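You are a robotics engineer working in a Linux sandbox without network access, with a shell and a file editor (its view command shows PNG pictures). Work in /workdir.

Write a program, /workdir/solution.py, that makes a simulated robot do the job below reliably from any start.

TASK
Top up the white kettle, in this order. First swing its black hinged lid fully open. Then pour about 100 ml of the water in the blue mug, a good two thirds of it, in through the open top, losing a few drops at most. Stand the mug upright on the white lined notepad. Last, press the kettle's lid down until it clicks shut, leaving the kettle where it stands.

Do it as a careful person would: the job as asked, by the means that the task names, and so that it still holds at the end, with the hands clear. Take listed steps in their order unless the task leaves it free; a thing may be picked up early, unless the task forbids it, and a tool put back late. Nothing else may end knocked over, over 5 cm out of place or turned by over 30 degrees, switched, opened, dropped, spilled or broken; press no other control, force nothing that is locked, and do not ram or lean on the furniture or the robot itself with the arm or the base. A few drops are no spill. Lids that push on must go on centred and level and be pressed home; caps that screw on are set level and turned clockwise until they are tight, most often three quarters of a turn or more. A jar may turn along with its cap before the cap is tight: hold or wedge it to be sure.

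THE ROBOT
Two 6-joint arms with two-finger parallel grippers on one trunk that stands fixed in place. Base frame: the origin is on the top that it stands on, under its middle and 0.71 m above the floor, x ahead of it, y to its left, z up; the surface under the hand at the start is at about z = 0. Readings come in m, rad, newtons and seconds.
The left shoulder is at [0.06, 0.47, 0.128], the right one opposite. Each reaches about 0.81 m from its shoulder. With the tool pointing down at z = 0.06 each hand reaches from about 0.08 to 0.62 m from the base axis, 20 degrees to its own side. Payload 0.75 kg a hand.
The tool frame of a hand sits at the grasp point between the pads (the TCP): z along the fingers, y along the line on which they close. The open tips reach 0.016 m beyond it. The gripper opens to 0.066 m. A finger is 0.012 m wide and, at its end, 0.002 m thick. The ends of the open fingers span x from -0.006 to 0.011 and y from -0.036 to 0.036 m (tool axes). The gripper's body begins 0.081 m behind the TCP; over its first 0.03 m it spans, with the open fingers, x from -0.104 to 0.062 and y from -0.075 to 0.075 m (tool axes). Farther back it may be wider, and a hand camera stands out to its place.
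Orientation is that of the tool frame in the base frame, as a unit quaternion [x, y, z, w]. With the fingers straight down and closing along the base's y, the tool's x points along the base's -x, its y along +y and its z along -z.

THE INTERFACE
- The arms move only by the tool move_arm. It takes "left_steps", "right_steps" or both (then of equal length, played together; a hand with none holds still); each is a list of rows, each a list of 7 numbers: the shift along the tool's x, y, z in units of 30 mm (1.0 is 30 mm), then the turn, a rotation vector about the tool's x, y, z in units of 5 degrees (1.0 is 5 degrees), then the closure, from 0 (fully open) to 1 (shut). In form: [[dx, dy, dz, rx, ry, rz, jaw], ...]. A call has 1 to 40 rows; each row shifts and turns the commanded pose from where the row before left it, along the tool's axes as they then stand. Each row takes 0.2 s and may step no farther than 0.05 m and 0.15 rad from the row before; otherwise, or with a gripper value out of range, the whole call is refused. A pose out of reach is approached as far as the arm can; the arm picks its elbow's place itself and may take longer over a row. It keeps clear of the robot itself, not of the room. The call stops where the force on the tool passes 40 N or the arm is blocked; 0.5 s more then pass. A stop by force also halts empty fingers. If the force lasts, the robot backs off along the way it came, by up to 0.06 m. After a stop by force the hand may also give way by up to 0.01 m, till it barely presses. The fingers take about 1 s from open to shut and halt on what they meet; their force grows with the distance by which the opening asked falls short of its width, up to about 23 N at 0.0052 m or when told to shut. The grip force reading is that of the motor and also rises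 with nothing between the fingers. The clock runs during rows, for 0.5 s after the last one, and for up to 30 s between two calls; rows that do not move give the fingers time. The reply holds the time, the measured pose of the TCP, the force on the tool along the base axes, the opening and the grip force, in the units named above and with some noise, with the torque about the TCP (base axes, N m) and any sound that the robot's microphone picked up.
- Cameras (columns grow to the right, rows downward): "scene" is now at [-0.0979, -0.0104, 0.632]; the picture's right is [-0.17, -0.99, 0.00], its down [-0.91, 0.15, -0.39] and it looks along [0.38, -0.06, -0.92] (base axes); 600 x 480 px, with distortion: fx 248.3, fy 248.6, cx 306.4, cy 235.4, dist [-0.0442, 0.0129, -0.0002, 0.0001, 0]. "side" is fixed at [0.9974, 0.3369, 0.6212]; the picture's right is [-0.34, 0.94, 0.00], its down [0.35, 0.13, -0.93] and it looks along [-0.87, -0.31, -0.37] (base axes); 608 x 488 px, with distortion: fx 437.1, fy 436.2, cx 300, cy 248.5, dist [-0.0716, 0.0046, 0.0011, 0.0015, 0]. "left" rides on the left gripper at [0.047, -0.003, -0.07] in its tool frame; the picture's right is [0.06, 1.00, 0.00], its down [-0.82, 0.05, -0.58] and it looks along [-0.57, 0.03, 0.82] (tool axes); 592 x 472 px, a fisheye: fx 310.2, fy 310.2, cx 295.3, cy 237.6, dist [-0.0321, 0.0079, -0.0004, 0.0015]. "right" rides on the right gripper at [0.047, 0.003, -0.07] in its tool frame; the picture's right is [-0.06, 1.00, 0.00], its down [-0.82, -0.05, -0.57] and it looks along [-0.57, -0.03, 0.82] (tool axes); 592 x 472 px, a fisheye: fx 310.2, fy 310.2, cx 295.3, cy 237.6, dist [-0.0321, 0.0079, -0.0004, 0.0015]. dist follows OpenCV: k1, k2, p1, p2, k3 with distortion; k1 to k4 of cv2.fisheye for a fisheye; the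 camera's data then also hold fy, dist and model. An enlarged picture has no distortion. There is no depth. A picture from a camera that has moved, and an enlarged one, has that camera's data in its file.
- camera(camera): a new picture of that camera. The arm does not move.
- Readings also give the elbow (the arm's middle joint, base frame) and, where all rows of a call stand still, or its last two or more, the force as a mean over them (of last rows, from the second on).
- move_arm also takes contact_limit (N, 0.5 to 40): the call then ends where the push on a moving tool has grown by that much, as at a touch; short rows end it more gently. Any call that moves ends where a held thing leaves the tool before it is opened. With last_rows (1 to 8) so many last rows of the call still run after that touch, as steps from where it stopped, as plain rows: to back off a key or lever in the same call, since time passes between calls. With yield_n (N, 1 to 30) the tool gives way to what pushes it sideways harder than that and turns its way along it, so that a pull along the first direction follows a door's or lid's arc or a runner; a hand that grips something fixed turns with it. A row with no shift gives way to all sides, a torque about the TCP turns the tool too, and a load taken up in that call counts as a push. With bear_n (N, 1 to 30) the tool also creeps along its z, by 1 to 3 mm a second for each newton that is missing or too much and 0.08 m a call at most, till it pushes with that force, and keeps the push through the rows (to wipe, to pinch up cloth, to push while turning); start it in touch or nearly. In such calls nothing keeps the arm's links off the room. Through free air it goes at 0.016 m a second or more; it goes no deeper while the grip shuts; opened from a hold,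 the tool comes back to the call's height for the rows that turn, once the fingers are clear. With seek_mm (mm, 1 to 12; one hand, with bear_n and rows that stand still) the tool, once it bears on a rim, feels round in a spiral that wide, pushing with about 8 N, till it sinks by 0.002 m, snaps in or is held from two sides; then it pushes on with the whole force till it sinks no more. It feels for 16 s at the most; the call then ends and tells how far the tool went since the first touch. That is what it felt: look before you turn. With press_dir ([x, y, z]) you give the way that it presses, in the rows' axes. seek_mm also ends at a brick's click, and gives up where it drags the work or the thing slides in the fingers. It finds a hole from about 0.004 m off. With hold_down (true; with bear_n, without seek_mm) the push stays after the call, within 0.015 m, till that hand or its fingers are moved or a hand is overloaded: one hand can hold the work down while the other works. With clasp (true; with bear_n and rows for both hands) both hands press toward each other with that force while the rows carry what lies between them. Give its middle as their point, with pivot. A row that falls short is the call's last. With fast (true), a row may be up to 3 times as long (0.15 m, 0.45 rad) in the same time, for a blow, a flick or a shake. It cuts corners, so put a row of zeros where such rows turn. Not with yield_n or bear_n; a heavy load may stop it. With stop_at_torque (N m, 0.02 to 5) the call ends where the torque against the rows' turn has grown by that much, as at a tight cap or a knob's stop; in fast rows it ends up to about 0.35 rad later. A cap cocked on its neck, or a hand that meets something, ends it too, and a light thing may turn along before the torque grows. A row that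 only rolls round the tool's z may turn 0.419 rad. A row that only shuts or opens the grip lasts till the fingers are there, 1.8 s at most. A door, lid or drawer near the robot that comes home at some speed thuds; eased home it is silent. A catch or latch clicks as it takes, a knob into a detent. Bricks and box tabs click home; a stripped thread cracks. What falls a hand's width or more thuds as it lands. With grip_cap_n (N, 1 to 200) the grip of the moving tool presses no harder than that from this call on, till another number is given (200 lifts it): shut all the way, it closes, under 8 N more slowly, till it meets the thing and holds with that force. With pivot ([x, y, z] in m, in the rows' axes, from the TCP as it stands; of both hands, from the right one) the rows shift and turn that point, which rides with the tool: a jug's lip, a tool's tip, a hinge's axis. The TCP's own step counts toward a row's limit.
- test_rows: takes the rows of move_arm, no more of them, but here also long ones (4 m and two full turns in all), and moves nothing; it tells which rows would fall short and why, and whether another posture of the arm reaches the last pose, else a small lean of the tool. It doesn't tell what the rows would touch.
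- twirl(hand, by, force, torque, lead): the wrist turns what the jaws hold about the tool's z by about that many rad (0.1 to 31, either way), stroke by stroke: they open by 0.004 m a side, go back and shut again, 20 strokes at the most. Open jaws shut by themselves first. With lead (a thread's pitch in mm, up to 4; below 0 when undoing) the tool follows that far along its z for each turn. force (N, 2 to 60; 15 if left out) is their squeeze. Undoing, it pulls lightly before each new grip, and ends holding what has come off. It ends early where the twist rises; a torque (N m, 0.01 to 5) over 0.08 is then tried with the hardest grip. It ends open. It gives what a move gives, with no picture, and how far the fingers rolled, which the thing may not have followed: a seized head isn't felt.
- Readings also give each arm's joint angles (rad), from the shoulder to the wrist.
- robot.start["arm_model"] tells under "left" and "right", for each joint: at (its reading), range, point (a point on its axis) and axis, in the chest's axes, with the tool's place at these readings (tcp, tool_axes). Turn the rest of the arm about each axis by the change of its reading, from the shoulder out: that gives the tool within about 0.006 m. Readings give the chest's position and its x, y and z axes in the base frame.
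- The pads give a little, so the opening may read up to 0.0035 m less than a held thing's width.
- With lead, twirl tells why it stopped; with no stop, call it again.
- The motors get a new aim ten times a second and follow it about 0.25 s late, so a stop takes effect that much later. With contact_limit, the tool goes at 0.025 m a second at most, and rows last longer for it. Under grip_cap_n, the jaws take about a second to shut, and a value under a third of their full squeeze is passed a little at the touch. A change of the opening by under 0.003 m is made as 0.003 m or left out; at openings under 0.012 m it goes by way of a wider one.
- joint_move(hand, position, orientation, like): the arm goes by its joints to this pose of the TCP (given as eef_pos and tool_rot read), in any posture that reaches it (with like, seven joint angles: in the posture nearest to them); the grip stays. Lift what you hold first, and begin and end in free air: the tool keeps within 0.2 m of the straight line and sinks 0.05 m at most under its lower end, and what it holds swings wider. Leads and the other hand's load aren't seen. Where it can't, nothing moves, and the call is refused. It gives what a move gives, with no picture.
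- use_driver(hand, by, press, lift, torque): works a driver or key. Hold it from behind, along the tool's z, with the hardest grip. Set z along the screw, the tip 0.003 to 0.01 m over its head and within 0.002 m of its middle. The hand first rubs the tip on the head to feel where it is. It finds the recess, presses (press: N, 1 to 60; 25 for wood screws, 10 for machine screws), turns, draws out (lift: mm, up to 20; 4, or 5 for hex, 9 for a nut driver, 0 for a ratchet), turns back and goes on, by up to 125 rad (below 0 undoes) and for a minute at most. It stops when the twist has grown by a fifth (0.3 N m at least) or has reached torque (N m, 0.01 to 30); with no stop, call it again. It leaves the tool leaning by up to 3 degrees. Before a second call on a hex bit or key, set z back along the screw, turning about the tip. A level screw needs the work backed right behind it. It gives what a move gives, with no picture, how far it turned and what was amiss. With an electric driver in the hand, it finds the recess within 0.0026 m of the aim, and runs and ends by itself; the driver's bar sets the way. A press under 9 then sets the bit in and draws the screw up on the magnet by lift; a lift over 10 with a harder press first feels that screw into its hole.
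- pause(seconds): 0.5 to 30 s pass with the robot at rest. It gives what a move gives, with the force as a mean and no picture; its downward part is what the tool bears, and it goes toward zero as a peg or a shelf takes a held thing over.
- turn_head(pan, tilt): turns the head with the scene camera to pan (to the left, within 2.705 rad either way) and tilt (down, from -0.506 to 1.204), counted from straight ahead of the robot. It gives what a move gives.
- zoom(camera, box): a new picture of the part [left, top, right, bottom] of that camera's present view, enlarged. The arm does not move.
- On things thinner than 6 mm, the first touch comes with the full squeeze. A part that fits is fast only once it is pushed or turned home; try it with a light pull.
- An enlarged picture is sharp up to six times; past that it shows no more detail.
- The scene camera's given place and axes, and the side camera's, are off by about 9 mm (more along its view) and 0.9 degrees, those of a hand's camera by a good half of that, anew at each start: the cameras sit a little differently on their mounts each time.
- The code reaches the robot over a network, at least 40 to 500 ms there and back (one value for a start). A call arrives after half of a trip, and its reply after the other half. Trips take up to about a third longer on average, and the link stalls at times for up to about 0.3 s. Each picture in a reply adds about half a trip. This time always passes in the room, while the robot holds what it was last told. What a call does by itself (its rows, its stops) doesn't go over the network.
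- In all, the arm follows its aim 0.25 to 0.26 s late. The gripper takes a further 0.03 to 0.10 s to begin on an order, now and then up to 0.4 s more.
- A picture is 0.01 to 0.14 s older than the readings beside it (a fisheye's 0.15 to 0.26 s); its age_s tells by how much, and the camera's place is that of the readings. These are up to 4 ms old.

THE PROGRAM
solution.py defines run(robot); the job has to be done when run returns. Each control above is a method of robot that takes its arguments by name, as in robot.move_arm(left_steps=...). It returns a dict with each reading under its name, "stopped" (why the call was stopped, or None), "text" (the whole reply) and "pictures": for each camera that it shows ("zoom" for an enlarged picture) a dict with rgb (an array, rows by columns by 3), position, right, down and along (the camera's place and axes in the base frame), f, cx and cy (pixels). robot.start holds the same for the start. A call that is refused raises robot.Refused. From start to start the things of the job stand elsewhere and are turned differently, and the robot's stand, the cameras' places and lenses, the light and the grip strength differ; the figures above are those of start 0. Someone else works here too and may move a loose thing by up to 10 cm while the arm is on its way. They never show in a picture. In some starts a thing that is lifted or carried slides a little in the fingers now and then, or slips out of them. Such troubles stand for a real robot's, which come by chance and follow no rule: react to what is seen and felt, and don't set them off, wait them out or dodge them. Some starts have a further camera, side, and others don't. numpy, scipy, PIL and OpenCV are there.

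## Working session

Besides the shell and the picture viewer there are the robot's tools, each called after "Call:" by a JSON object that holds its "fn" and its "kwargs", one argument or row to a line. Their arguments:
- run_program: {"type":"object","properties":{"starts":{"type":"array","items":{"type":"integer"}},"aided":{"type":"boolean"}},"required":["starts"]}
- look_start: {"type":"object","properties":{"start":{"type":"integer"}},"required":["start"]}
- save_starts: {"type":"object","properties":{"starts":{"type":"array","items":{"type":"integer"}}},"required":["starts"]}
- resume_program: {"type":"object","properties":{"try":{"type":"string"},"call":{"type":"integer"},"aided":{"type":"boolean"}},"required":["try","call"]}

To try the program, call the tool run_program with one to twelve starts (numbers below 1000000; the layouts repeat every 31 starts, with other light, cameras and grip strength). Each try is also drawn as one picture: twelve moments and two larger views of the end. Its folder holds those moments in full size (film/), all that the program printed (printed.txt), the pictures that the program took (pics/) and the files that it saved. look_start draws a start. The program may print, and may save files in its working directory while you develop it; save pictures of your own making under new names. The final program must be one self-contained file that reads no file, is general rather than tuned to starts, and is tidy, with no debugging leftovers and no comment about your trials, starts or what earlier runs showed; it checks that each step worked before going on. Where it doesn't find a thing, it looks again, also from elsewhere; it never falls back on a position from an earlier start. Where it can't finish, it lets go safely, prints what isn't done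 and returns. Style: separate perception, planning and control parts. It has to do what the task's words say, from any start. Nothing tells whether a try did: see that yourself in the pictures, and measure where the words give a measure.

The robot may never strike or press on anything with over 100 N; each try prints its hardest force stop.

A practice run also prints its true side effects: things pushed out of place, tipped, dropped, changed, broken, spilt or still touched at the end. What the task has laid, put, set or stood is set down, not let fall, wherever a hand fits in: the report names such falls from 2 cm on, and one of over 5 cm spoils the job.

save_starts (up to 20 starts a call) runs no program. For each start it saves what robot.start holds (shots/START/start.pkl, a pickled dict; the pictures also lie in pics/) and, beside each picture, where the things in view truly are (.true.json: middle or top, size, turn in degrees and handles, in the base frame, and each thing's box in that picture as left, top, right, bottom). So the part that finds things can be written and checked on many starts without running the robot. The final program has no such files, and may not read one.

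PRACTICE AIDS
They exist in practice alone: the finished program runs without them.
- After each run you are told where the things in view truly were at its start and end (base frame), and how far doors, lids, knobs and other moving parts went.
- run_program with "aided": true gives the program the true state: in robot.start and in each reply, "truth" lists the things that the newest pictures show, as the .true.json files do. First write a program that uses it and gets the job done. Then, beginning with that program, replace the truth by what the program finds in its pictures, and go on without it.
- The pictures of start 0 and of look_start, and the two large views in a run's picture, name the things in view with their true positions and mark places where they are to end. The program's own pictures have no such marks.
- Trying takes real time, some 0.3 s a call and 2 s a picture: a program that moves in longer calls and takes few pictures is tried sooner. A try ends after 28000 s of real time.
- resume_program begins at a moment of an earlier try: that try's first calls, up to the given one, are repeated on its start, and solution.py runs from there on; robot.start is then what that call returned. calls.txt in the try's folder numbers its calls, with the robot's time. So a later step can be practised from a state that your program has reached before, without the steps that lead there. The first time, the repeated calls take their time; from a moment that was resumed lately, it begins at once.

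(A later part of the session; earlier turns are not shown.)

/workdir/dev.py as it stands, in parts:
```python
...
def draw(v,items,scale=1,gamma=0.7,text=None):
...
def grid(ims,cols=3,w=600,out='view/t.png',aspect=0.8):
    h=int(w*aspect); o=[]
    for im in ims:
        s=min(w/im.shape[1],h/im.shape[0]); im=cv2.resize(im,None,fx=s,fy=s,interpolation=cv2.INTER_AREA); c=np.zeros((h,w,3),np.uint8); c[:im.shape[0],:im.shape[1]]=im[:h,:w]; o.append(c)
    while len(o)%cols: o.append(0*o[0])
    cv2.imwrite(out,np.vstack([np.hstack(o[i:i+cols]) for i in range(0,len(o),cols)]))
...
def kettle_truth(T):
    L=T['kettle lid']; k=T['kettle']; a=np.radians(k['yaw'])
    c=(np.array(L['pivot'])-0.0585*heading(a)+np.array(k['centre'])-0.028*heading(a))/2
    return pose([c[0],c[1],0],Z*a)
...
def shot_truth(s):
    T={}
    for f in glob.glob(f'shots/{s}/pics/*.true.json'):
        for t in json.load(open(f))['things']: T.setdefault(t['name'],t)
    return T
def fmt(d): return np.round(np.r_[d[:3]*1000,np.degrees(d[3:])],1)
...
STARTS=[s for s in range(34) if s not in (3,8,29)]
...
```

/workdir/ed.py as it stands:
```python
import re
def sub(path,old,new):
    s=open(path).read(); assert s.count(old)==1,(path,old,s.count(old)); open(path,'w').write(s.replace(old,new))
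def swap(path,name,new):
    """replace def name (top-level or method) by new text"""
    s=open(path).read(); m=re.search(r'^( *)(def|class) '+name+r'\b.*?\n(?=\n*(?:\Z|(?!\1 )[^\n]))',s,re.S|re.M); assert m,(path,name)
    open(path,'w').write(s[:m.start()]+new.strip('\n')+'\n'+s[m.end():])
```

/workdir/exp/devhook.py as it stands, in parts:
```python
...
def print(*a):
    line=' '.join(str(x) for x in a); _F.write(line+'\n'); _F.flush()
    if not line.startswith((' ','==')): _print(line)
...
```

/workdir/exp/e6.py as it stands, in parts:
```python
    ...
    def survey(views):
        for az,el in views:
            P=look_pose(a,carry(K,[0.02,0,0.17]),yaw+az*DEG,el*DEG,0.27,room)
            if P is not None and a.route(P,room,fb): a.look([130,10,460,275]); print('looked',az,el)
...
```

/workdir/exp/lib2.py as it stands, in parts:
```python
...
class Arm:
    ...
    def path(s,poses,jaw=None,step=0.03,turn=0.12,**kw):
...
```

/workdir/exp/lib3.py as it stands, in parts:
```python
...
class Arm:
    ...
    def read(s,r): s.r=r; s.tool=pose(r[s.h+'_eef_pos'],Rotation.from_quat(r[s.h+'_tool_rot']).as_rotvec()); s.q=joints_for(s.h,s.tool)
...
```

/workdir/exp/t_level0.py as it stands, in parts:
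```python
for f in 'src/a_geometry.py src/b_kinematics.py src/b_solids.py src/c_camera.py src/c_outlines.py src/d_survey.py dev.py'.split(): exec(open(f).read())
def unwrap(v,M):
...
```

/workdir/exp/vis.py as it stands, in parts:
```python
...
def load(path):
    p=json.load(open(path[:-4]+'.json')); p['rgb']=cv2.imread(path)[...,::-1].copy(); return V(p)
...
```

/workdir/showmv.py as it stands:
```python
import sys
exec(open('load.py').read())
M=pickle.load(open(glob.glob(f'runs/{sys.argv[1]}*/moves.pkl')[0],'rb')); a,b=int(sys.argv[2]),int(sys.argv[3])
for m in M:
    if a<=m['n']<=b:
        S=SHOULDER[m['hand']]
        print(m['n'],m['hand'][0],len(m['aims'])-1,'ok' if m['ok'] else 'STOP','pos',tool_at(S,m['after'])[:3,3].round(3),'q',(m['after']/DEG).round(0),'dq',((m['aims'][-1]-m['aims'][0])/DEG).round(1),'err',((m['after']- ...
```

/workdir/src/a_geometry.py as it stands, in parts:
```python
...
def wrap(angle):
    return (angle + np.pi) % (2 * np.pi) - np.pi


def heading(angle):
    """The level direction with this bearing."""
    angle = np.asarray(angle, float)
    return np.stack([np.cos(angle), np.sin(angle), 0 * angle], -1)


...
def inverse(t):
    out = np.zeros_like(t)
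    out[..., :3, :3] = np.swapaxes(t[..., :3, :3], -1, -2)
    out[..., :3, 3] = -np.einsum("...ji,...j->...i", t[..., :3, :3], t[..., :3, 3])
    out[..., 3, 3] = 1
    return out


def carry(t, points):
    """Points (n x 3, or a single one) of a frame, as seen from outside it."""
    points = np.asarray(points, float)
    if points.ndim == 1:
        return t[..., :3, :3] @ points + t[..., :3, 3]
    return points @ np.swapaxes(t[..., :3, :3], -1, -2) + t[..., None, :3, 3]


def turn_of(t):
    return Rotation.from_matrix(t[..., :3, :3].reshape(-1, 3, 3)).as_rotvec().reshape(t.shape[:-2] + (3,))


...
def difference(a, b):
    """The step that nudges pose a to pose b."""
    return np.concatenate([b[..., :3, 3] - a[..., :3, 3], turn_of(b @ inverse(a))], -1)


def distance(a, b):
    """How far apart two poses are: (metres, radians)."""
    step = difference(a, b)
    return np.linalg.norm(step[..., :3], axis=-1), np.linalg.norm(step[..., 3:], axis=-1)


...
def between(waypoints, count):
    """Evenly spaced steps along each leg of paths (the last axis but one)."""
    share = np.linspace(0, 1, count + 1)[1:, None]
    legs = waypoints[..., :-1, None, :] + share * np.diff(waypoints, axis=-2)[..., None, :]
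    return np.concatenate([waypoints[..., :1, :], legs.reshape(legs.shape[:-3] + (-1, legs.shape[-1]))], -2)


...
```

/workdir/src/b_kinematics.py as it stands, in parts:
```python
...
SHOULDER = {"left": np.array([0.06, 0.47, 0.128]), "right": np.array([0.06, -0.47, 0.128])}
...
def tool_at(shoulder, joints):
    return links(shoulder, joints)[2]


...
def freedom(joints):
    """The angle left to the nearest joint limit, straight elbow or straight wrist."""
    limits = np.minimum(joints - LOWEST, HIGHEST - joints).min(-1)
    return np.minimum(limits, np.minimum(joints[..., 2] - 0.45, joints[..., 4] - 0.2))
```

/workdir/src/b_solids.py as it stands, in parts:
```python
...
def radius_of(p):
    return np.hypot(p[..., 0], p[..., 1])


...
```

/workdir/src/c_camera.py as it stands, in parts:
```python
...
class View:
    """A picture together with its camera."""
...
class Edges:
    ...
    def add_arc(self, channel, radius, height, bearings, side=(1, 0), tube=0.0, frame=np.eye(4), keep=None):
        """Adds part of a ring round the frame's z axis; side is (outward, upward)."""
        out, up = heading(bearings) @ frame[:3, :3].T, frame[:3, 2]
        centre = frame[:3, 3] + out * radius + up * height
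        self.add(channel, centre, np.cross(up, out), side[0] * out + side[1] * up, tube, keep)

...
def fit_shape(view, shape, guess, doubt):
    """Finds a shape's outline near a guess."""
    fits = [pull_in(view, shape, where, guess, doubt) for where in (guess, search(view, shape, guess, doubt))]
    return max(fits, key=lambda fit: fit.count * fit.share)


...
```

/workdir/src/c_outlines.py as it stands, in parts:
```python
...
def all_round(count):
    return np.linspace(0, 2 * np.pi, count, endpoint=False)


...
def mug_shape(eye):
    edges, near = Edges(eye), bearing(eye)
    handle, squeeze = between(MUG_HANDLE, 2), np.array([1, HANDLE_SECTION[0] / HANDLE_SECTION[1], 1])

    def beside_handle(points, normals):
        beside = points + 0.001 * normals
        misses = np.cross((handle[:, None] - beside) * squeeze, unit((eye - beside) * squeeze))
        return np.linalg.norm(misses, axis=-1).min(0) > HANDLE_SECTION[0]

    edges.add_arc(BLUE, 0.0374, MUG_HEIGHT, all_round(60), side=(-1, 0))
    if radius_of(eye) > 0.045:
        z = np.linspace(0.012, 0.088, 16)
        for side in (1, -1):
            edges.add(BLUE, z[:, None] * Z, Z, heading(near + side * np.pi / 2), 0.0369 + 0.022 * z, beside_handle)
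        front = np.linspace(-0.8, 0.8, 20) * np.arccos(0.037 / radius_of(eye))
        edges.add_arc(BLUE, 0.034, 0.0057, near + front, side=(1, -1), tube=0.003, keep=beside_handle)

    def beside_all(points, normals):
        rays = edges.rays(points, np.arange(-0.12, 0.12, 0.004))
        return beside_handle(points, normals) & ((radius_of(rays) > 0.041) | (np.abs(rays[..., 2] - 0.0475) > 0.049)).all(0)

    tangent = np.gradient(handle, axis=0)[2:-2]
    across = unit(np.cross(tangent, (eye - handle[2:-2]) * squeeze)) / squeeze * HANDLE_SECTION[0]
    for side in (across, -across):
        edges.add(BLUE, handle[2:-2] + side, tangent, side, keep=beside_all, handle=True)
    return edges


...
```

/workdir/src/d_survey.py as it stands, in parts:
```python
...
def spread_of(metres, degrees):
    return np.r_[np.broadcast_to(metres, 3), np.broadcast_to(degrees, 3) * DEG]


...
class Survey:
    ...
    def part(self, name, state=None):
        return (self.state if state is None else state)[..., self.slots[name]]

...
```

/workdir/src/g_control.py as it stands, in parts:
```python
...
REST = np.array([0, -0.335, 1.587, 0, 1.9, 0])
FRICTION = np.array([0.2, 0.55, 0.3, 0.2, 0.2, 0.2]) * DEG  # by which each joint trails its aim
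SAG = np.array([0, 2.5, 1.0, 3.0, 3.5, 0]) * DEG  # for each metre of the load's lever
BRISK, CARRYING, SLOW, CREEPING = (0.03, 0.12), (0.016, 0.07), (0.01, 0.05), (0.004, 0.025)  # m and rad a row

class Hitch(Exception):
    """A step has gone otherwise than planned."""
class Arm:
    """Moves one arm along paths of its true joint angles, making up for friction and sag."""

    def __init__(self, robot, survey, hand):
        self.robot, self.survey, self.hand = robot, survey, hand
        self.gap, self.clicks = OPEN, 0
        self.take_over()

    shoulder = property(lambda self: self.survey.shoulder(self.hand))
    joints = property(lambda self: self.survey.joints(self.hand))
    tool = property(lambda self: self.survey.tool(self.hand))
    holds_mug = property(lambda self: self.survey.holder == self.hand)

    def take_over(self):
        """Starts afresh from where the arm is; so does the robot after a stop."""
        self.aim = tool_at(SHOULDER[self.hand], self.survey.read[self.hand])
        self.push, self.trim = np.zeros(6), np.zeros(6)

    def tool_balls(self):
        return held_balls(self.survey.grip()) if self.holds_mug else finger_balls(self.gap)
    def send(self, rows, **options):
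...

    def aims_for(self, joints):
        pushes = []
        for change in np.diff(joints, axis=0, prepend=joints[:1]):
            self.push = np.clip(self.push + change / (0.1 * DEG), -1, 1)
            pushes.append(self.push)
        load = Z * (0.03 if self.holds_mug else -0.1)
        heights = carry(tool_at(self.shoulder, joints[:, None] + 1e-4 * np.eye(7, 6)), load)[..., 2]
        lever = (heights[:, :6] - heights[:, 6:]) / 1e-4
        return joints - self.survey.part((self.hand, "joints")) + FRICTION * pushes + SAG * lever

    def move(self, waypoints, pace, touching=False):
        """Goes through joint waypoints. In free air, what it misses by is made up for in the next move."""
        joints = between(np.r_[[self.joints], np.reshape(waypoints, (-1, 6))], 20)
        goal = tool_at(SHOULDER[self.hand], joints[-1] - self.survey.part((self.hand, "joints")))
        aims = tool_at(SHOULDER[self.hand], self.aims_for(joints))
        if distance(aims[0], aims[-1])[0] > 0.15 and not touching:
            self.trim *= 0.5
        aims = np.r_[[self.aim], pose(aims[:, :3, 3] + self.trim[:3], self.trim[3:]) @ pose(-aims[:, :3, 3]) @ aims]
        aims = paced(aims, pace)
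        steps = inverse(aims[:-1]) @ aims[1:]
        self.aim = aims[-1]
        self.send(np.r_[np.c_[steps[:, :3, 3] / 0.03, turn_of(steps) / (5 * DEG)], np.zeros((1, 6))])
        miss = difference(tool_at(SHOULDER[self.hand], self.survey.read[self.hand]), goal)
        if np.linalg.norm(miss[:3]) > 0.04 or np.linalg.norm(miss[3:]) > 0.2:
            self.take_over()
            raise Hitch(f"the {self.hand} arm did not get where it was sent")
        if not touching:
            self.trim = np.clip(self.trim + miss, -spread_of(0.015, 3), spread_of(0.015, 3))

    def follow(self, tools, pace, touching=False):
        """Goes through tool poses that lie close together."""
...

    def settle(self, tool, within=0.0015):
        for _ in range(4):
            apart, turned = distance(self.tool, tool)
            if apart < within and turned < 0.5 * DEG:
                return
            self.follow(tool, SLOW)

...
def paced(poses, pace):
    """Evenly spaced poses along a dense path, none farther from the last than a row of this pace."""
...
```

```bash
cd /workdir && cat runs/017_start21/log.txt | head -220 | cut -c1-190
```

```text
== take_stock @0   cpu 1
  2 t2 scene kettle ok 0.95 n99 h0.8 err [-14.2   0.4   0. ] tilt 0.0/0 yaw 0.3 lid -0.0 at [0.466, 0.13] -14.0
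  3 t2 scene kettle ok 0.93 n97 h0.8 err [-15.6  -1.6   0. ] tilt 0.0/0 yaw 0.3 lid -0.0 at [0.466, 0.13] -14.0
  3 t2 scene mug ok 0.93 n114 h1.0 err [-8.2 -1.3 -0.5] tilt 0.0/0
  4 t2 scene mug ok 0.93 n115 h1.0 err [-5.3  1.6 -0.5] tilt 0.0/0
  4 t2 scene pad ok 1.00 n80 hNone err [-3.9  1.6  0. ] tilt 0.0/0
  5 t2 scene pad ok 1.00 n80 hNone err [-2.3 -0.2  0. ] tilt 0.0/0
== open_lid @5   cpu 16
    6 mv l 0.03  [-1.6  1.7  5.5 -0.1 -0.8  0.1]
  7 t20 left kettle ok 0.95 n87 h0.92 err [-7.1  0.3  0. ] tilt 0.0/0 yaw 0.2 lid -0.0 at [0.466, 0.13] -14.0
    8 mv l 0.03  [ 1.1 -3.1 -0.2  0.2 -0.2 -0.5]
  9 t26 left kettle ok 0.90 n89 h0.91 err [-7.1  0.3  0. ] tilt 0.0/0 yaw 0.2 lid -0.0 at [0.466, 0.13] -14.0
    10 mv l 0.03  [ 1.6  1.2  0.8 -0.3  0.1  0.1]
  11 t30 left kettle ok 0.73 n40 h0.88 err [-6.6  0.1  0. ] tilt 0.0/0 yaw -0.0 lid -0.0 at [0.466, 0.13] -14.0
    12 mv l 0.01  [-2.5  0.1 -0.9 -0.1  0.3  0.3]
  13 t32 left kettle ok 0.76 n35 h1.0 err [-6.5  0.1  0. ] tilt 0.0/0 yaw -0.0 lid -0.0 at [0.466, 0.13] -14.0
    14 mv l 0.01  [-0.4  0.5  0.8  0.2 -0.3  0. ]
    15 mv l 0.01  [ 2.2  0.7  0.6  0.1 -0.3 -0.1]
    16 mv l 0.01  [ 1.1 -1.4  0.3  0.  -0.1 -0.1]
    17 mv l 0.01  [ 0.2  0.1 -2.6 -0.   0.3  0.1]
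    18 mv l 0.01  [-0.8  0.2 -2.8  0.1  0.8  0. ]
    fingers left (0,) 0.0232
== swing_lid @19 left {'turn': 300, 'shut_lean': -80, 'open_lean': -90} cpu 17
    20 mv l 0.006 T [-1.4  4.8  3.   0.6 -1.  -0.1]
    fingers left (0.04,) 0.0403
    22 mv l 0.01  [-1.8 -1.  -0.3  0.2  0.2  0.2]
  24 t50 left kettle ok 0.83 n110 h0.94 err [-4.3  2.2  0. ] tilt 0.0/0 yaw -1.8 lid 81.9 at [0.466, 0.131] -14.0
    lid_angle_seen 82.0
== pour_water @24   cpu 18
    25 mv l 0.03  [ 2.5  1.   1.1  0.  -0.4 -0.3]
  26 t57 left kettle ok 0.84 n108 h0.92 err [-3.9  1.7  0. ] tilt 0.0/0 yaw -1.6 lid 81.9 at [0.466, 0.131] -14.0
== take_mug @26 left  cpu 21
    27 mv l 0.03  [-1.4 -0.3  2.2 -0.4 -0.7  0. ]
  28 t65 left mug ok 0.98 n87 h0.93 err [-1.1 -5.6 -0.5] tilt 0.0/0
    29 mv l 0.03  [ 0.  -0.6  1.8 -0.7  0.1  0.1]
  30 t70 left mug ok 0.88 n92 h1.0 err [-2.7 -4.9 -0.5] tilt 0.0/0
    31 mv l 0.01  [ 1.   0.6 -1.2  0.5  0.1 -0. ]
  32 t72 left mug ok 0.97 n91 hNone err [-3.2 -4.9 -0.5] tilt 0.0/0
    33 mv l 0.01  [ 0.5 -0.3 -1.1 -0.1 -0.3 -0.3]
    34 mv l 0.01  [-0.2 -0.2  1.2  0.   0.3  0.1]
    fingers left (0,) 0.0048
  36 t77 left mug ok 0.94 n59 hNone err [-3.6 -4.4  0.5] tilt 1.1/0 grip r36.0 z77.2 lean1.5
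    37 mv l 0.01  [ 0.9  1.8 -5.8  1.1 -0.2  0.2]
  38 t80 left mug ok 0.89 n56 hNone err [-3.6 -4.8  0.5] tilt 1.0/1 grip r36.1 z77.9 lean0.9
     ! 39 stopped in row 2 (left hand): the force on the tool passed its limit at 40 N (the readings are from after the stop); the commanded pose is now the measured one
pour_water: the left arm was stopped: stopped in row 2 (left hand): the force on the tool passed its limit at 40 N (the readings are from after the stop); the commanded pose is now the measu
== take_stock @39   cpu 26
  41 t82 scene kettle ok 0.69 n111 h0.83 err [-3.4 -0.8  0. ] tilt 0.0/0 yaw -1.2 lid 81.9 at [0.466, 0.131] -14.0
  42 t82 scene pad ok 0.98 n42 hNone err [2.3 1.2 0. ] tilt 0.0/0
== pour_water @42   cpu 27
    43 mv l 0.016  [ 1.   2.3 -5.1  1.   0.4  0.3]
    44 mv l 0.01  [ 1.8 -2.2  0.2 -0.3  0.2  0.2]
  45 t87 left mug ok 0.92 n58 hNone err [-3.  -7.2  0.5] tilt 0.6/1 grip r36.1 z78.1 lean0.8
    water_seen 138.7039269611236
== tip @45 left lip 146 askew 45 way 90 0.0 0.02 to 78.3 cpu 27
    46 mv l 0.016  [ 2.4  3.1  1.5 -0.8  0.9  0.4]
  47 t93 scene kettle ok 0.90 n72 hNone err [-3.4 -0.9  0. ] tilt 0.0/0 yaw -1.1 lid 81.9 at [0.466, 0.131] -14.0
  48 t93 left mug ok 0.94 n58 hNone err [ 1.6 -5.6  2.6] tilt 49.0/49 grip r36.1 z79.1 lean0.3
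    49 mv l 0.004  [-2.   3.6  6.1 -0.2 -0.7 -0.2]
    50 mv l 0.01  [-1.2 -1.7  0.1 -0.1 -0.  -0.1]
    51 mv l 0.02  [ 0.4 -1.1 -1.7  0.1  0.  -0. ]
  53 t104 left mug ok 0.90 n56 hNone err [ 2.7 -2.3  3.2] tilt 78.5/78 grip r35.9 z78.2 lean0.7
    54 mv l 0.01  [-1.8  2.4  4.8 -0.3 -0.1  0.1]
    56 mv l 0.01  [-0.3 -0.7 -0.5 -0.  -0.3 -0.1]
    57 mv l 0.01  [ 5.1 -3.2 -9.1  0.3  1.  -0.1]
   reached 78.47 holds 23.3
    58 mv l 0.016  [ 0.  -0.6  1.8  0.  -0.3  0.1]
  59 t116 left mug ok 0.90 n56 hNone err [-2.9 -9.1  0.7] tilt 0.6/2 grip r35.9 z79.0 lean0.3
    water_seen 40.67615282643196
poured about 98 of 139 ml
== stand_mug @59   cpu 29
  60 t116 scene pad ok 1.00 n80 hNone err [2.6 0.9 0. ] tilt 0.0/0
== pass_mug @60 left  cpu 30
== set_down @61 left  cpu 30
    62 mv l 0.016  [-0.5  0.6 10.5 -1.1 -0.3  0.1]
  63 t122 left mug ok 0.90 n56 hNone err [ -3.  -10.3   1.2] tilt 1.5/2 grip r35.9 z79.4 lean0.0
    64 mv l 0.01  [-0.6 -0.9  1.3 -0.  -0.3 -0.1]
    65 mv l 0.004  [ 1.  -1.  -0.6 -0.1  0.3 -0.3]
    66 mv l 0.004 T [-1.2 -0.5 -0.6  0.4 -0.3  0.1]
    67 mv l 0.004 T [-1.  -1.   1.3  0.1 -0.1  0.2]
    68 mv l 0.004 T [-0.8 -1.1  4.4  0.  -0.1  0.4]
    fingers left (0.04,) 0.0398
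    70 mv l 0.01  [-1.7  2.4 -7.8  1.   0.2  0.5]
  71 t135 left mug ok 0.95 n94 hNone err [-3.3 -9.7 -0.5] tilt 0.0/0
    72 mv l 0.03  [-1.1  4.9 -3.3 -1.  -0.   0. ]
== take_mug @72 right  cpu 31
    73 mv r 0.03  [ 0.1  2.5  2.2  0.2 -0.5 -0.2]
  74 t145 right mug ok 0.96 n118 h1.0 err [ 2.1  0.8 -0.5] tilt 0.0/0
    75 mv r 0.03  [ 1.3 -1.2  2.9  0.2 -0.   0.1]
  76 t148 right mug ok 0.93 n110 h1.0 err [-3.  -1.5 -0.5] tilt 0.0/0
    77 mv r 0.01  [ 0.2 -0.8 -0.6 -0.2 -0.1 -0. ]
  78 t150 right mug ok 0.96 n109 h1.0 err [-3.6 -1.4 -0.5] tilt 0.0/0
    79 mv r 0.01  [-0.4 -0.1 -1.  -0.  -0.1  0. ]
    80 mv r 0.01  [-1.4 -0.2  1.8  0.   0.2  0. ]
    81 mv r 0.01  [ 1.4  0.  -0.8  0.3  0.  -0. ]
    82 mv r 0.01  [-0.6  0.4  1.  -0.2 -0.3 -0. ]
    fingers right (0,) 0.005
  84 t157 right mug ok 0.99 n80 h1.0 err [-4.1 -1.8 -1.5] tilt 0.2/0 grip r36.5 z80.1 lean0.4
     ! 85 stopped in row 12 (right hand): the held thing left the tool; the commanded pose is now the measured one
stand_mug: the right arm was stopped: stopped in row 12 (right hand): the held thing left the tool; the commanded pose is now the measured one
== take_stock @85   cpu 34
  87 t161 scene kettle ok 0.62 n74 h0.82 err [-3.2 -0.2  0. ] tilt 0.0/0 yaw -1.0 lid 81.8 at [0.466, 0.131] -14.0
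  88 t161 scene mug NO 0.08 n6 h0.0 err [ 67.7 -23.   -2.5] tilt 0.0/39
    89 mv r 0.03  [-3.3 -4.8 -3.6  1.2  0.1 -0.2]
stand_mug: the mug is not to be seen
== take_stock @96   cpu 57
  98 t189 scene kettle ok 0.67 n109 hNone err [-7.6  0.2  0. ] tilt 0.0/0 yaw -0.9 lid 81.8 at [0.466, 0.131] -14.0
  99 t189 scene mug NO 0.06 n7 h0.0 err [ 67.7 -23.   -2.5] tilt 0.0/41
stand_mug: the mug is not to be seen
== take_stock @106   cpu 76
  108 t214 scene kettle ok 0.69 n113 hNone err [-7.9  0.3  0. ] tilt 0.0/0 yaw -0.8 lid 81.8 at [0.466, 0.131] -14.0
  109 t214 scene mug NO 0.05 n6 h0.0 err [ 68.7 -22.   -2.5] tilt 0.0/42
stand_mug: the mug is not to be seen
== take_stock @116   cpu 96
  118 t238 scene kettle ok 0.66 n108 hNone err [-8.   0.4  0. ] tilt 0.0/0 yaw -0.8 lid 81.8 at [0.466, 0.131] -14.0
  119 t238 scene mug NO 0.06 n8 h0.0 err [ 69.7 -22.   -1.5] tilt 0.0/44
stand_mug: the mug is not to be seen
== let_go @126   cpu 118
Not done: stand the mug on the pad, shut the lid, clear the hands
clock 265.0 cpu 117.882607138
```

```bash
cd /workdir && cat load.py dev.py && cat exp/t_handle.py | head -40 && grep -n "mug" runs/017_start9/log.txt | head -30 | cut -c1-160
```

```text
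import glob as _g
for _f in sorted(_g.glob('/workdir/src/*.py'))+['/workdir/dev.py']: exec(compile(open(_f).read(),_f,'exec'))
import json,pickle,glob,os,sys,time
def pic(path):
    p=json.load(open(path[:-4]+'.json')); p['rgb']=cv2.imread(path)[...,::-1].copy(); return p
def draw(v,items,scale=1,gamma=0.7,text=None):
    im=(255*(v.rgb[...,::-1]/255.)**gamma).astype(np.uint8); im[v.hidden>0,2]=np.minimum(im[v.hidden>0,2].astype(int)+35,255); im=cv2.resize(im,None,fx=scale,fy=scale,interpolation=cv2.INTER_CUBIC)
    for i,P in enumerate(items):
        if isinstance(P,tuple): P=carry(P[1],edges_for(v,*P).point)
        uv=v.project(P) if np.shape(P)[-1]==3 else P
        for u in (np.reshape(uv,(-1,2))+0.5)*scale-0.5:
            if np.all(np.abs(u)<5000): cv2.circle(im,(int(u[0]*16),int(u[1]*16)),18,[(0,255,255),(0,0,255),(0,255,0),(255,0,255),(255,255,0)][i%5],-1,cv2.LINE_AA,4)
    if text: cv2.putText(im,text,(5,22),0,0.7,(0,255,0),2)
    return im
def grid(ims,cols=3,w=600,out='view/t.png',aspect=0.8):
    h=int(w*aspect); o=[]
    for im in ims:
        s=min(w/im.shape[1],h/im.shape[0]); im=cv2.resize(im,None,fx=s,fy=s,interpolation=cv2.INTER_AREA); c=np.zeros((h,w,3),np.uint8); c[:im.shape[0],:im.shape[1]]=im[:h,:w]; o.append(c)
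    while len(o)%cols: o.append(0*o[0])
    cv2.imwrite(out,np.vstack([np.hstack(o[i:i+cols]) for i in range(0,len(o),cols)]))
def mug_truth(t):
    a=np.radians(t['yaw']); c=np.array(t['centre'])-0.019*heading(a); return pose([c[0],c[1],max(0,t['foot_top_z'][0])],Z*a)
def kettle_truth(T):
    L=T['kettle lid']; k=T['kettle']; a=np.radians(k['yaw'])
    c=(np.array(L['pivot'])-0.0585*heading(a)+np.array(k['centre'])-0.028*heading(a))/2
    return pose([c[0],c[1],0],Z*a)
def pad_truth(t): return pose([t['centre'][0],t['centre'][1],0],Z*np.radians(t['yaw']))
def shot_truth(s):
    T={}
    for f in glob.glob(f'shots/{s}/pics/*.true.json'):
        for t in json.load(open(f))['things']: T.setdefault(t['name'],t)
    return T
def fmt(d): return np.round(np.r_[d[:3]*1000,np.degrees(d[3:])],1)
np.set_printoptions(suppress=True,linewidth=200)
STARTS=[s for s in range(34) if s not in (3,8,29)]
def scatter(x,y,c=None,mark=None,title='',w=500,h=380):
    im=np.full((h,w,3),255,np.uint8); x0,x1,y0,y1=min(x),max(x),min(y),max(y); x1+=1e-9; y1+=1e-9
    P=lambda a,b:(int(40+(a-x0)/(x1-x0)*(w-55)),int(h-25-(b-y0)/(y1-y0)*(h-50)))
    for t in np.linspace(0,1,5):
        a,b=x0+t*(x1-x0),y0+t*(y1-y0); cv2.putText(im,f'{a:.3g}',(P(a,y0)[0]-18,h-6),0,0.4,(0,0,0)); cv2.putText(im,f'{b:.2g}',(0,P(x0,b)[1]),0,0.4,(0,0,0))
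    if y0<0<y1: cv2.line(im,P(x0,0),P(x1,0),(200,200,200))
    for i in range(len(x)):
        k=0 if c is None else float(np.clip(c[i],-1,1)); col=(int(128-127*k),int(160*(1-abs(k))),int(128+127*k))
        cv2.drawMarker(im,P(x[i],y[i]),col,cv2.MARKER_TILTED_CROSS,8,1) if mark is not None and mark[i] else cv2.circle(im,P(x[i],y[i]),2,col,-1)
    cv2.putText(im,title,(50,15),0,0.5,(0,0,0)); return im
exec(open('load.py').read())
from scipy.optimize import minimize
items=[]
for f in sorted(glob.glob('runs/*/log.pkl')):
    if int(f[5:8])<14: continue
    seen=set()
    for e in pickle.load(open(f,'rb')):
        if e['name']=='mug' and e['cam']!='scene' and e['n'] not in seen and (f[5:8]!='014' or e['n']<38):
            seen.add(e['n'])
            v=View(e['pic']); v.pose=e['pose']; v.hidden=np.unpackbits(e['hidden'])[:v.hidden.size].reshape(v.hidden.shape).astype(np.float32)
            items.append([v,e['fit']])
ims=[]
for v,P in items:
    f=fit_shape(v,mug_shape,P,np.diag(spread_of(0.002,[1,1,5])**2)); print(f.count,round(f.share,2),f.handle_share)
    ims.append(draw(v,[(mug_shape,f.pose)],2))
grid(ims[:4],2,800)
H0=MUG_HANDLE.copy()
def setp(p):
    global MUG_HANDLE
    HANDLE_SECTION[:]=[p[0],p[1]]; MUG_HANDLE=H0.copy(); MUG_HANDLE[:,0]=0.04+(H0[:,0]-0.04)*p[2]; MUG_HANDLE[:,2]=0.05+(H0[:,2]-0.05)*p[3]+p[4]
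def cost(p):
    setp(p); c=0
    for it in items:
        v,P=it; f=pull_in(v,mug_shape,P,P,np.diag(spread_of(0.002,[1,1,5])**2))
        e=edges_for(v,mug_shape,f.pose); pix,ac,found,valid=locate_edges(v,e,f.pose,8); m=e.handle&v.shows(pix)
        c+=np.mean(np.where(valid[m],np.minimum(np.abs(found[m]),4),4))
    return c/len(items)
p=np.array([0.004,0.0066,1,1,0]); st=np.array([0.0005,0.0004,0.03,0.03,0.001]); b=cost(p)
for it in range(6):
    for i in range(5):
        for s in (1,-1):
            q=p.copy(); q[i]+=s*st[i]; c=cost(q)
            if c<b: b,p=c,q
    print(b,p); st*=0.8
setp(p); ims=[]
for v,P in items:
    f=fit_shape(v,mug_shape,P,np.diag(spread_of(0.002,[1,1,5])**2)); print(f.count,round(f.share,2),f.handle_share)
4:  3 t2 scene mug ok 0.96 n115 h1.0 err [-5.5 -0.4 -0.5] tilt 0.0/0
5:  4 t2 scene mug ok 0.96 n115 h0.92 err [-2.8  2.3 -0.5] tilt 0.0/0
27:== pass_mug @21 right  cpu 19
28:== take_mug @21 right  cpu 19
30:  23 t56 right mug ok 0.98 n121 h1.0 err [ 6.  -2.9 -0.5] tilt 0.0/0
32:  25 t62 right mug ok 0.90 n96 h1.0 err [ 3.3 -4.7 -0.5] tilt 0.0/0
34:  27 t64 right mug ok 0.98 n48 hNone err [ 2.7 -5.2 -0.5] tilt 0.0/0
38:  31 t69 right mug NO 1.00 n22 hNone err [ 0.7 -7.7 -0.5] tilt 0.1/0 grip r36.9 z76.7 lean0.0
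39:  31 t69 right mug NO 1.00 n22 hNone err [ 0.7 -7.7 -0.5] tilt 0.1/0 grip r36.9 z76.7 lean0.0
40:  31 t69 right mug NO 1.00 n22 hNone err [ 0.7 -7.7 -0.5] tilt 0.1/0 grip r36.9 z76.7 lean0.0
41:pour_water: the mug is not to be made out in the fingers
63:  75 t161 right mug ok 0.99 n71 hNone err [-2.2 -0.3  1.1] tilt 0.6/0 grip r36.2 z76.7 lean0.9
71:  83 t174 right mug ok 0.86 n88 hNone err [-2.   0.5 -0.5] tilt 0.0/0
73:Not done: pour the water, stand the mug on the pad, shut the lid, clear the hands
```

```bash
cd /workdir && python - <<'E'
from ed import *
sub('src/c_outlines.py','''    edges.add_arc(BLUE, 0.0374, MUG_HEIGHT, all_round(60), side=(-1, 0))
    if radius_of(eye) > 0.045:
        z = np.linspace(0.012, 0.088, 16)
        for side in (1, -1):
            edges.add(BLUE, z[:, None] * Z, Z, heading(near + side * np.pi / 2), 0.0369 + 0.022 * z, beside_handle)
''','''    close = np.linalg.norm(eye - MUG_HEIGHT * Z) < 0.14
    rim, outside = all_round(100 if close else 60), radius_of(eye) / (0.0369 + 0.022 * eye[2])
    edges.add_arc(BLUE, 0.0374, MUG_HEIGHT, rim, side=(-1, 0))
    if close:
        edges.add_arc(BLUE, 0.0382, MUG_HEIGHT - 0.001, rim[outside * np.cos(rim - near) < 0.9], tube=0.001, keep=beside_handle)
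    if outside > 1.1:
        z = np.linspace(0.012, 0.088, 16)
        for side in (1, -1):
            edges.add(BLUE, z[:, None] * Z, Z, heading(near + side * np.pi / 2), 0.0369 + 0.022 * z, beside_handle)
''')
E
cat > exp/t_held.py <<'E'
exec(open('load.py').read())
items=[]
for f in sorted(glob.glob('runs/01[67]*/log.pkl')):
    seen=set()
    for e in pickle.load(open(f,'rb')):
        if e['name']=='mug' and e['cam']!='scene' and e['holder'] and len(seen)<2 and e['n'] not in seen:
            seen.add(e['n'])
            v=View(e['pic']); v.pose=e['pose']; v.hidden=np.unpackbits(e['hidden'])[:v.hidden.size].reshape(v.hidden.shape).astype(np.float32)
            items.append([v,e['fit'],f])
ims=[]
for v,P,n in items:
    f=fit_shape(v,mug_shape,P,np.diag(spread_of(0.001,[1,1,3])**2)); eye=carry(inverse(P),v.eye); print(n,f.count,round(f.share,2),f.handle_share,fmt(difference(P,f.pose)),radius_of(eye).round(4),eye[2].round(3))
    ims.append(draw(v,[(mug_shape,f.pose)],2,text=n))
grid([ims[i] for i in (0,2,-2,-3)],2,800)
E
python exp/t_held.py
```

```text
runs/016_start0/log.pkl 103 0.96 1.0 [-0.   0.  -0.1 -0.   0.   0. ] 0.0605 0.145
runs/016_start0/log.pkl 109 1.0 1.0 [ 0.1 -0.  -0.2 -0.1 -0.1  0.1] 0.061 0.145
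runs/017_start1/log.pkl 95 0.99 None [-0.   0.1  0.1  0.   0.  -0. ] 0.0598 0.151
runs/017_start1/log.pkl 95 0.99 None [-0.  0.  0.  0.  0. -0.] 0.0598 0.151
runs/017_start15/log.pkl 105 0.88 0.92 [-0.  -0.  -0.  -0.   0.1  0. ] 0.0627 0.142
runs/017_start15/log.pkl 110 0.92 1.0 [-0.  -0.1 -0.  -0.   0.1  0.1] 0.0632 0.142
runs/017_start18/log.pkl 102 0.96 1.0 [ 0. -0. -0. -0. -0. -0.] 0.0604 0.145
runs/017_start18/log.pkl 105 0.94 1.0 [-0.2  0.1 -0.4  0.   0.4 -0.2] 0.0614 0.145
runs/017_start21/log.pkl 96 0.95 None [ 0.1  0.   0.1 -0.  -0.   0. ] 0.0475 0.149
runs/017_start21/log.pkl 93 0.91 None [-0.  -0.1 -0.  -0.1  0.  -0. ] 0.0481 0.15
runs/017_start6/log.pkl 98 0.91 None [-0. -0. -0. -0.  0.  0.] 0.0541 0.143
runs/017_start6/log.pkl 103 0.92 None [ 0.2  0.1 -0.1  0.1 -0.2 -0.1] 0.0546 0.144
runs/017_start9/log.pkl 107 0.98 None [ 0.   0.7  0.   0.4 -0.   0. ] 0.0448 0.144
runs/017_start9/log.pkl 105 0.99 None [ 0.   0.  -0.1  0.   0.   0. ] 0.0453 0.144
```

View /workdir/view/t.png

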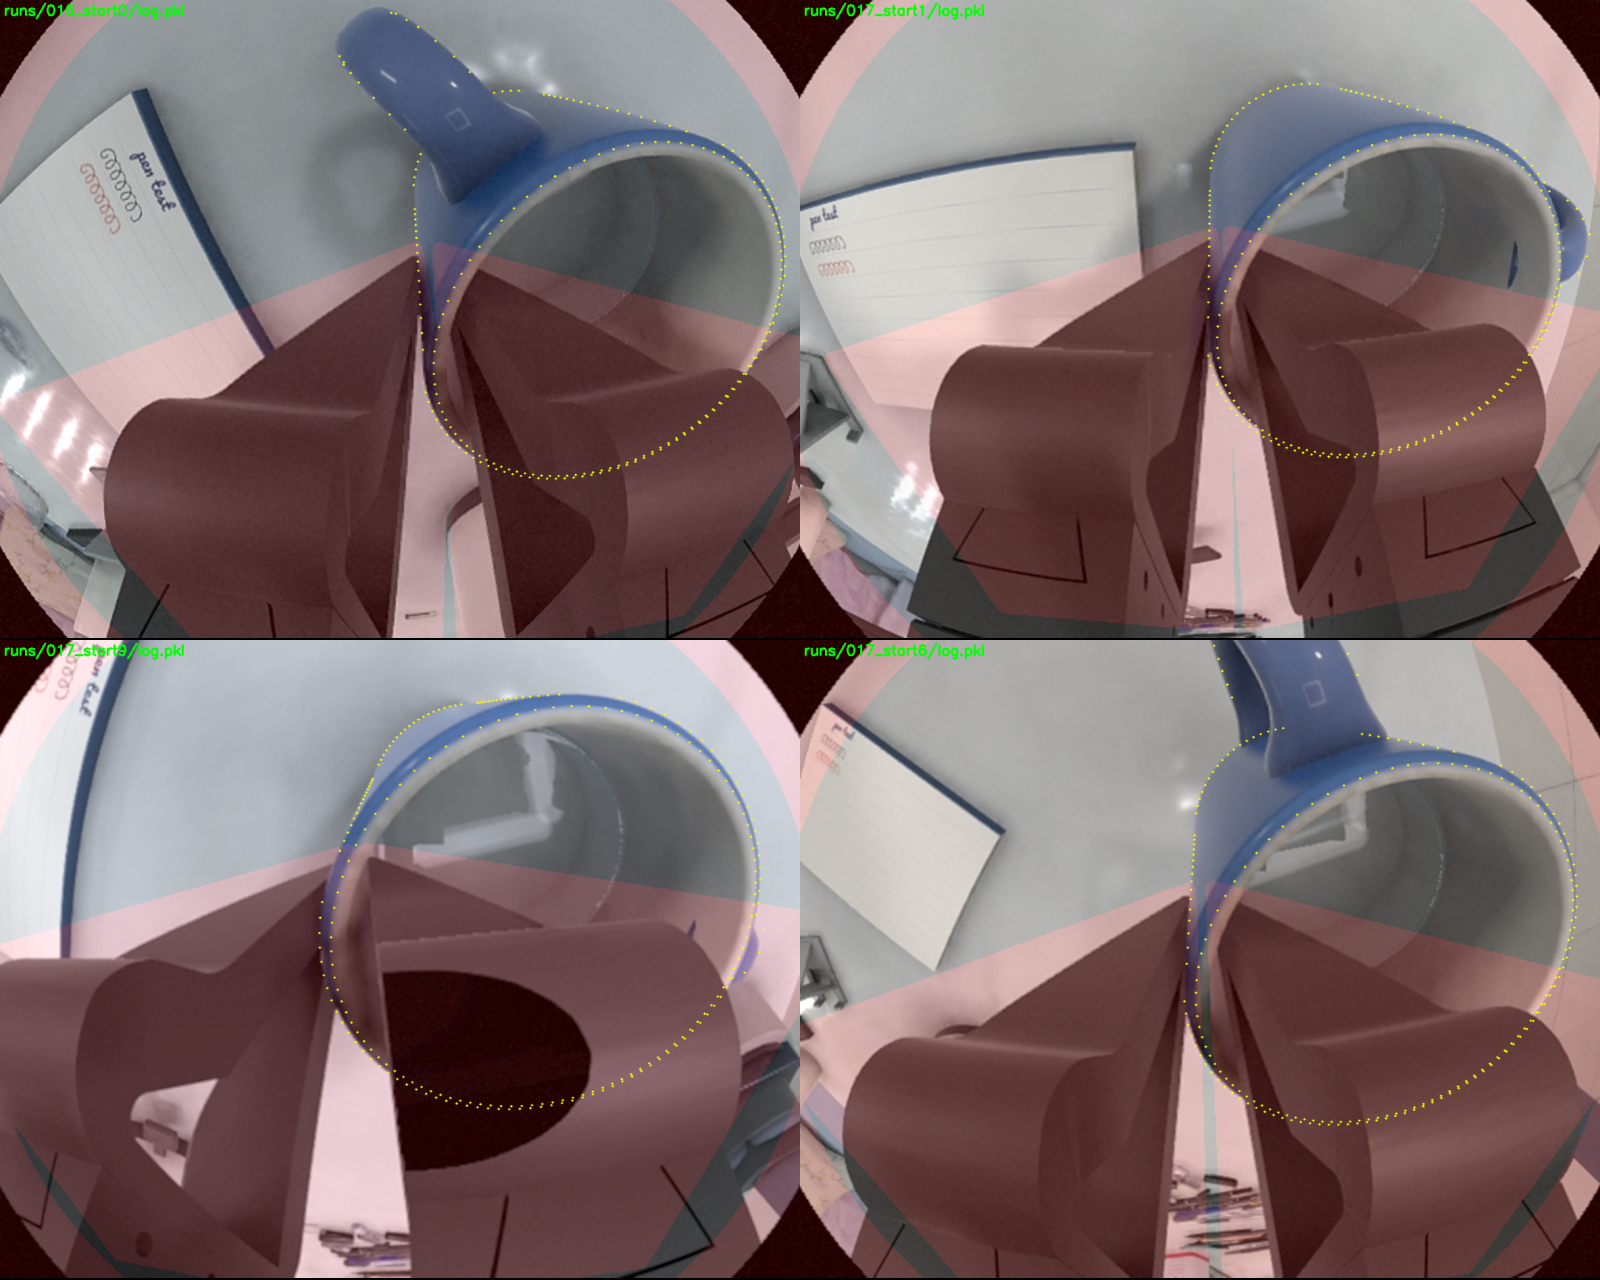

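```bash
cd /workdir && python - <<'E'
from ed import *
p='src/g_control.py'
sub(p,'''FRICTION = np.array([0.2, 0.55, 0.3, 0.2, 0.2, 0.2]) * DEG  # by which each joint trails its aim
SAG = np.array([0, 2.5, 1.0, 3.0, 3.5, 0]) * DEG  # for each metre of the load's lever
''','''# Each joint sags with the levers (m) of the hand and of the mug, and trails its aim by a friction that grows with them.
HAND_SAG, MUG_SAG = np.array([[0, 2.63, 1.5, 4.25, 1.22, 0], [0, 1.14, 0.41, 2.93, 2.11, 0]]) * DEG
FRICTION, LOAD_FRICTION = np.array([[0.13, 0.30, 0.31, 0.12, 0.09, 0.17], [0, 1.54, 0.28, 1.43, 1.19, 0]]) * DEG
''')
swap(p,'take_over','''
    def take_over(self):
        """Starts afresh from where the arm is; so does the robot after a stop."""
        self.aim = tool_at(SHOULDER[self.hand], self.read - self.slack(self.joints)[0])
        self.push, self.trim, self.arrivals = np.zeros(6), np.zeros(6), 0
''')
sub(p,'''    joints = property(''','''    read = property(lambda self: self.survey.read[self.hand])
    joints = property(''')
swap(p,'aims_for','''
    def slack(self, joints):
        """By how much each joint sags, and by how much it trails its aim, in these postures."""
        tools = tool_at(self.shoulder, joints[..., None, :] + 1e-4 * np.eye(7, 6))
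        heights = carry(tools, [-0.12 * Z, 0.03 * Z])[..., 2]
        hand, mug = np.moveaxis(heights[..., 6:, :] - heights[..., :6, :], -1, 0) / 1e-4
        mug = mug * self.holds_mug
        return HAND_SAG * hand + MUG_SAG * mug, FRICTION + LOAD_FRICTION * np.abs(hand + 0.25 * mug)

    def leads(self, joints):
        """How far the aims must lead the joints along a path. The trim fades as a joint goes on or turns back."""
        sag, friction = self.slack(joints)
        leads = []
        for change, band in zip(np.diff(joints, axis=0, prepend=joints[:1]), friction):
            push = np.clip(self.push + change / (0.1 * DEG), -1, 1)
            self.trim = self.trim * np.exp(-np.abs(change) / (15 * DEG) - 0.4 * np.abs(push - self.push))
            self.push = push
            leads.append(band * push + self.trim)
        return leads - sag
''')
swap(p,'move','''
    def move(self, waypoints, pace, touching=False):
        """Goes through joint waypoints. In free air, it learns from what it misses by."""
        joints = between(np.r_[[self.joints], np.reshape(waypoints, (-1, 6))], 20)
        reads = joints - self.survey.part((self.hand, "joints"))
        aimed = reads + self.leads(joints)
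        aims = paced(np.r_[[self.aim], tool_at(SHOULDER[self.hand], aimed)], pace)
        steps = inverse(aims[:-1]) @ aims[1:]
        self.aim = aims[-1]
        self.send(np.r_[np.c_[steps[:, :3, 3] / 0.03, turn_of(steps) / (5 * DEG)], np.zeros((1, 6))])
        miss = wrap(self.read - reads[-1])
        apart, turned = distance(self.tool, tool_at(self.shoulder, joints[-1]))
        if apart > 0.04 or turned > 0.2:
            raise Hitch(f"the {self.hand} arm did not get where it was sent")
        if not touching:
            self.arrivals += 1
            share = max(1 / (self.arrivals + 1), 0.2)
            self.aim = tool_at(SHOULDER[self.hand], aimed[-1] + share * miss)
            self.trim = np.clip(self.trim - (1 - share) * miss * np.abs(self.push), -0.7 * DEG, 0.7 * DEG)
''')
sub(p,'def settle(self, tool, within=0.0015)','def settle(self, tool, within=0.002)')
sub('src/b_kinematics.py','joints[..., 2] - 0.45','joints[..., 2] - 0.65')
E
sed -n 1,20p exp/t_plan.py; cat runs/017_start21/calls.txt | sed -n 36,42p | cut -c1-400; python showmv.py 017_start21 36 44
```

```text
exec(open('load.py').read())
print([ (t,round(water_below(0.095,t*DEG))) for t in range(45,85,5)], water_below(0.044))
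HOME=np.array([0,-0.335,1.587,0,1.9,0])
for s in [s for s in STARTS if s<31][int(sys.argv[1])::2]:
    T=shot_truth(s); K=kettle_truth(T); M=mug_truth(T['mug']); P=pose(Z*0.01)@pad_truth(T['scribble pad']); o=f'{s:2d} '
    for h,g in (HANDS,HANDS[::-1]):
        room=Room(K,0,M,rods_of(SHOULDER[g],HOME)); t=time.time(); sc,sw=plan_swing(SHOULDER[h],room)
        o+=f'| {h[0]} lid {sc:5.2f} {sw.turn/DEG:3.0f} {sw.shut_lean/DEG:3.0f} {sw.open_lean/DEG:3.0f} ({time.time()-t:.1f}s)'
        grips=rim_grip(*combinations(GRIP_SIDES,[1,-1])); room.lid=LID_OPEN; t=time.time()
        ps,pours=plan_pour(SHOULDER[h],grips,room); st=standing_merit(SHOULDER[h],M,grips,room); b=np.argmax(ps+st if np.isfinite(ps+st).any() else ps)
        o+=f' pour {ps.max():5.2f} pick {st.max():5.2f} both {(ps+st)[b]:5.2f} way {pours[b].way/DEG:3.0f} rel {wrap(pours[b].lip-bearing(grips[b,:3,3])-np.pi)/DEG:3.0f} ({time.time()-t:.1f}s)'
    print(o,flush=True)
36 77.1 s camera
37 80.5 s move_arm
38 80.6 s camera
39 82.2 s move_arm
40 82.3 s camera
41 82.4 s zoom
42 82.9 s zoom
37 l 13 ok pos [ 0.071 -0.063  0.185] q [ -88.   43.   32.   -2.  106. -104.] dq [  0.8   1.9 -24.8  -1.1  22.1   1. ] err [-0.3  1.1  0.4  1.   0.2 -0.3] gap 0.0048 F [-2.0, 21.9, -11.8]
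39 l 2 STOP pos [ 0.069 -0.065  0.167] q [ -88.   43.   36.   -2.  103. -104.] dq [-0.6 -3.1  4.5  0.8 -3.2 -0.2] err [-0.1  4.3 -0.7  0.6  0.4  0. ] gap 0.0048 F [-0.4, -8.6, 1.5]
43 l 13 ok pos [ 0.231 -0.025  0.19 ] q [ -70.   39.   38.   -2.  105. -116.] dq [ 18.1  -5.8   1.5   0.3   1.1 -12.3] err [-0.   2.1  0.6 -0.2  0.   0.1] gap 0.0048 F [12.3, -33.8, 5.9]
44 l 2 ok pos [ 0.232 -0.025  0.19 ] q [ -70.   38.   40.   -2.  102. -117.] dq [-0.  -2.   3.8  0.  -3.2  0.1] err [ 0.2  2.8 -0.8 -0.5  0.8 -0.1] gap 0.0048 F [11.5, -36.1, 5.7]
```

```bash
cd /workdir && sed -i 's/joints\[\.\.\., 2\] - 0.65/joints[..., 2] - 0.7/' src/b_kinematics.py && python - <<'E'
exec(open('load.py').read())
for s in STARTS[:8]:
    T=shot_truth(s); K=kettle_truth(T)
    if s==0:
        for k,t in T.items(): print(k,{a:b for a,b in t.items() if a!='name'})
    for k,t in T.items():
        if 'switch' in k or 'lever' in k: print(s,k,carry(inverse(K),np.array(t.get('centre') or t.get('top'))).round(3))
E
```

```text
kettle lid {'centre': [0.209, 0.013, 0.199], 'handles': [[0.212, -0.003, 0.222]], 'moves': 'turns', 'axis': [-0.99, -0.12, 0.0], 'pivot': [0.202, 0.071, 0.199], 'now': -0.0, 'shut_open': [0.0, 82.0], 'box': [259, 270, 315, 297]}
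mug {'centre': [0.137, -0.245, 0.048], 'size': [0.116, 0.078, 0.095], 'yaw': -81.0, 'tilt': 0, 'foot_top_z': [0.0, 0.095], 'handles': [[0.146, -0.298, 0.056]], 'box': [183, 287, 227, 332]}
kettle {'centre': [0.206, 0.041, 0.098], 'size': [0.219, 0.156, 0.196], 'yaw': 97.0, 'tilt': 0, 'foot_top_z': [0.0, 0.196], 'handles': [[0.195, 0.134, 0.113]], 'box': [248, 276, 345, 381]}
scribble pad {'centre': [0.319, -0.271, 0.005], 'size': [0.2, 0.14, 0.01], 'yaw': 72.0, 'tilt': 0, 'foot_top_z': [0.0, 0.01], 'box': [105, 329, 207, 396]}
wooden pen tray {'centre': [0.285, -0.5, 0.012], 'size': [0.2, 0.11, 0.024], 'yaw': 0.0, 'tilt': 0, 'foot_top_z': [0.0, 0.024], 'box': [42, 305, 134, 360]}
frosted gel pen {'centre': [0.3, 0.431, 0.004], 'size': [0.008, 0.008, 0.127], 'yaw': -97.0, 'tilt': 90, 'foot_top_z': [0.0, 0.009], 'box': [469, 408, 482, 454]}
grey twin-tip pen {'centre': [0.337, 0.506, 0.004], 'size': [0.009, 0.009, 0.112], 'yaw': -100.0, 'tilt': 90, 'foot_top_z': [0.0, 0.009], 'box': [514, 432, 526, 477]}
black sign pen {'centre': [0.357, 0.489, 0.005], 'size': [0.01, 0.01, 0.12], 'yaw': -99.0, 'tilt': 90, 'foot_top_z': [0.0, 0.01], 'box': [505, 436, 517, 487]}
broad pen nib {'centre': [0.276, 0.516, 0.004], 'moves': 'turns', 'axis': [-0.99, 0.17, 0.0], 'pivot': [0.281, 0.515, 0.004], 'now': 0.0, 'shut_open': [0.0, 2.0]}
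long double marker cap {'centre': [0.302, 0.533, 0.006], 'size': [0.011, 0.012, 0.042], 'yaw': 81.0, 'tilt': 90, 'foot_top_z': [0.0, 0.012], 'box': [531, 434, 539, 452]}
peach gel pen {'centre': [0.346, 0.515, 0.005], 'size': [0.009, 0.009, 0.118], 'yaw': -99.0, 'tilt': 90, 'foot_top_z': [0.0, 0.009], 'box': [521, 437, 531, 486]}
thick black marker {'centre': [0.332, 0.553, 0.008], 'size': [0.016, 0.016, 0.122], 'yaw': -97.0, 'tilt': 90, 'foot_top_z': [0.0, 0.016], 'box': [541, 431, 556, 485]}
white gel pen {'centre': [0.286, 0.406, 0.004], 'size': [0.008, 0.008, 0.135], 'yaw': -90.0, 'tilt': 90, 'foot_top_z': [0.0, 0.009], 'box': [460, 398, 466, 448]}
grey twin marker {'centre': [0.324, 0.376, 0.011], 'size': [0.009, 0.009, 0.101], 'yaw': -88.0, 'tilt': 90, 'foot_top_z': [0.006, 0.016], 'box': [443, 409, 448, 436]}
black double marker {'centre': [0.367, 0.522, 0.005], 'size': [0.01, 0.01, 0.09], 'yaw': -99.0, 'tilt': 90, 'foot_top_z': [0.0, 0.01], 'box': [528, 450, 537, 490]}
white gel pen cap {'centre': [0.34, 0.406, 0.004], 'size': [0.011, 0.009, 0.044], 'yaw': -90.0, 'tilt': 90, 'foot_top_z': [0.0, 0.009], 'box': [459, 433, 466, 451]}
```

```bash
cd /workdir && python - <<'E'
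exec(open('load.py').read())
ims=[]
for f in sorted(glob.glob('runs/017*/log.pkl')):
    k=0
    for e in pickle.load(open(f,'rb')):
        if e['name']=='kettle' and e['ok'] and e['cam']=='scene' and e['n']==3:
            v=View(e['pic']); v.pose=e['pose']
            pts=[carry(e['place'],np.array([r*heading(a*DEG)+0.028*Z for r in (0.08,0.095,0.11)])) for a in (50,-50)]
            ims.append(draw(v,pts,2,text=f))
grid(ims,3,520,aspect=1)
E
```

```text
(no output)
```

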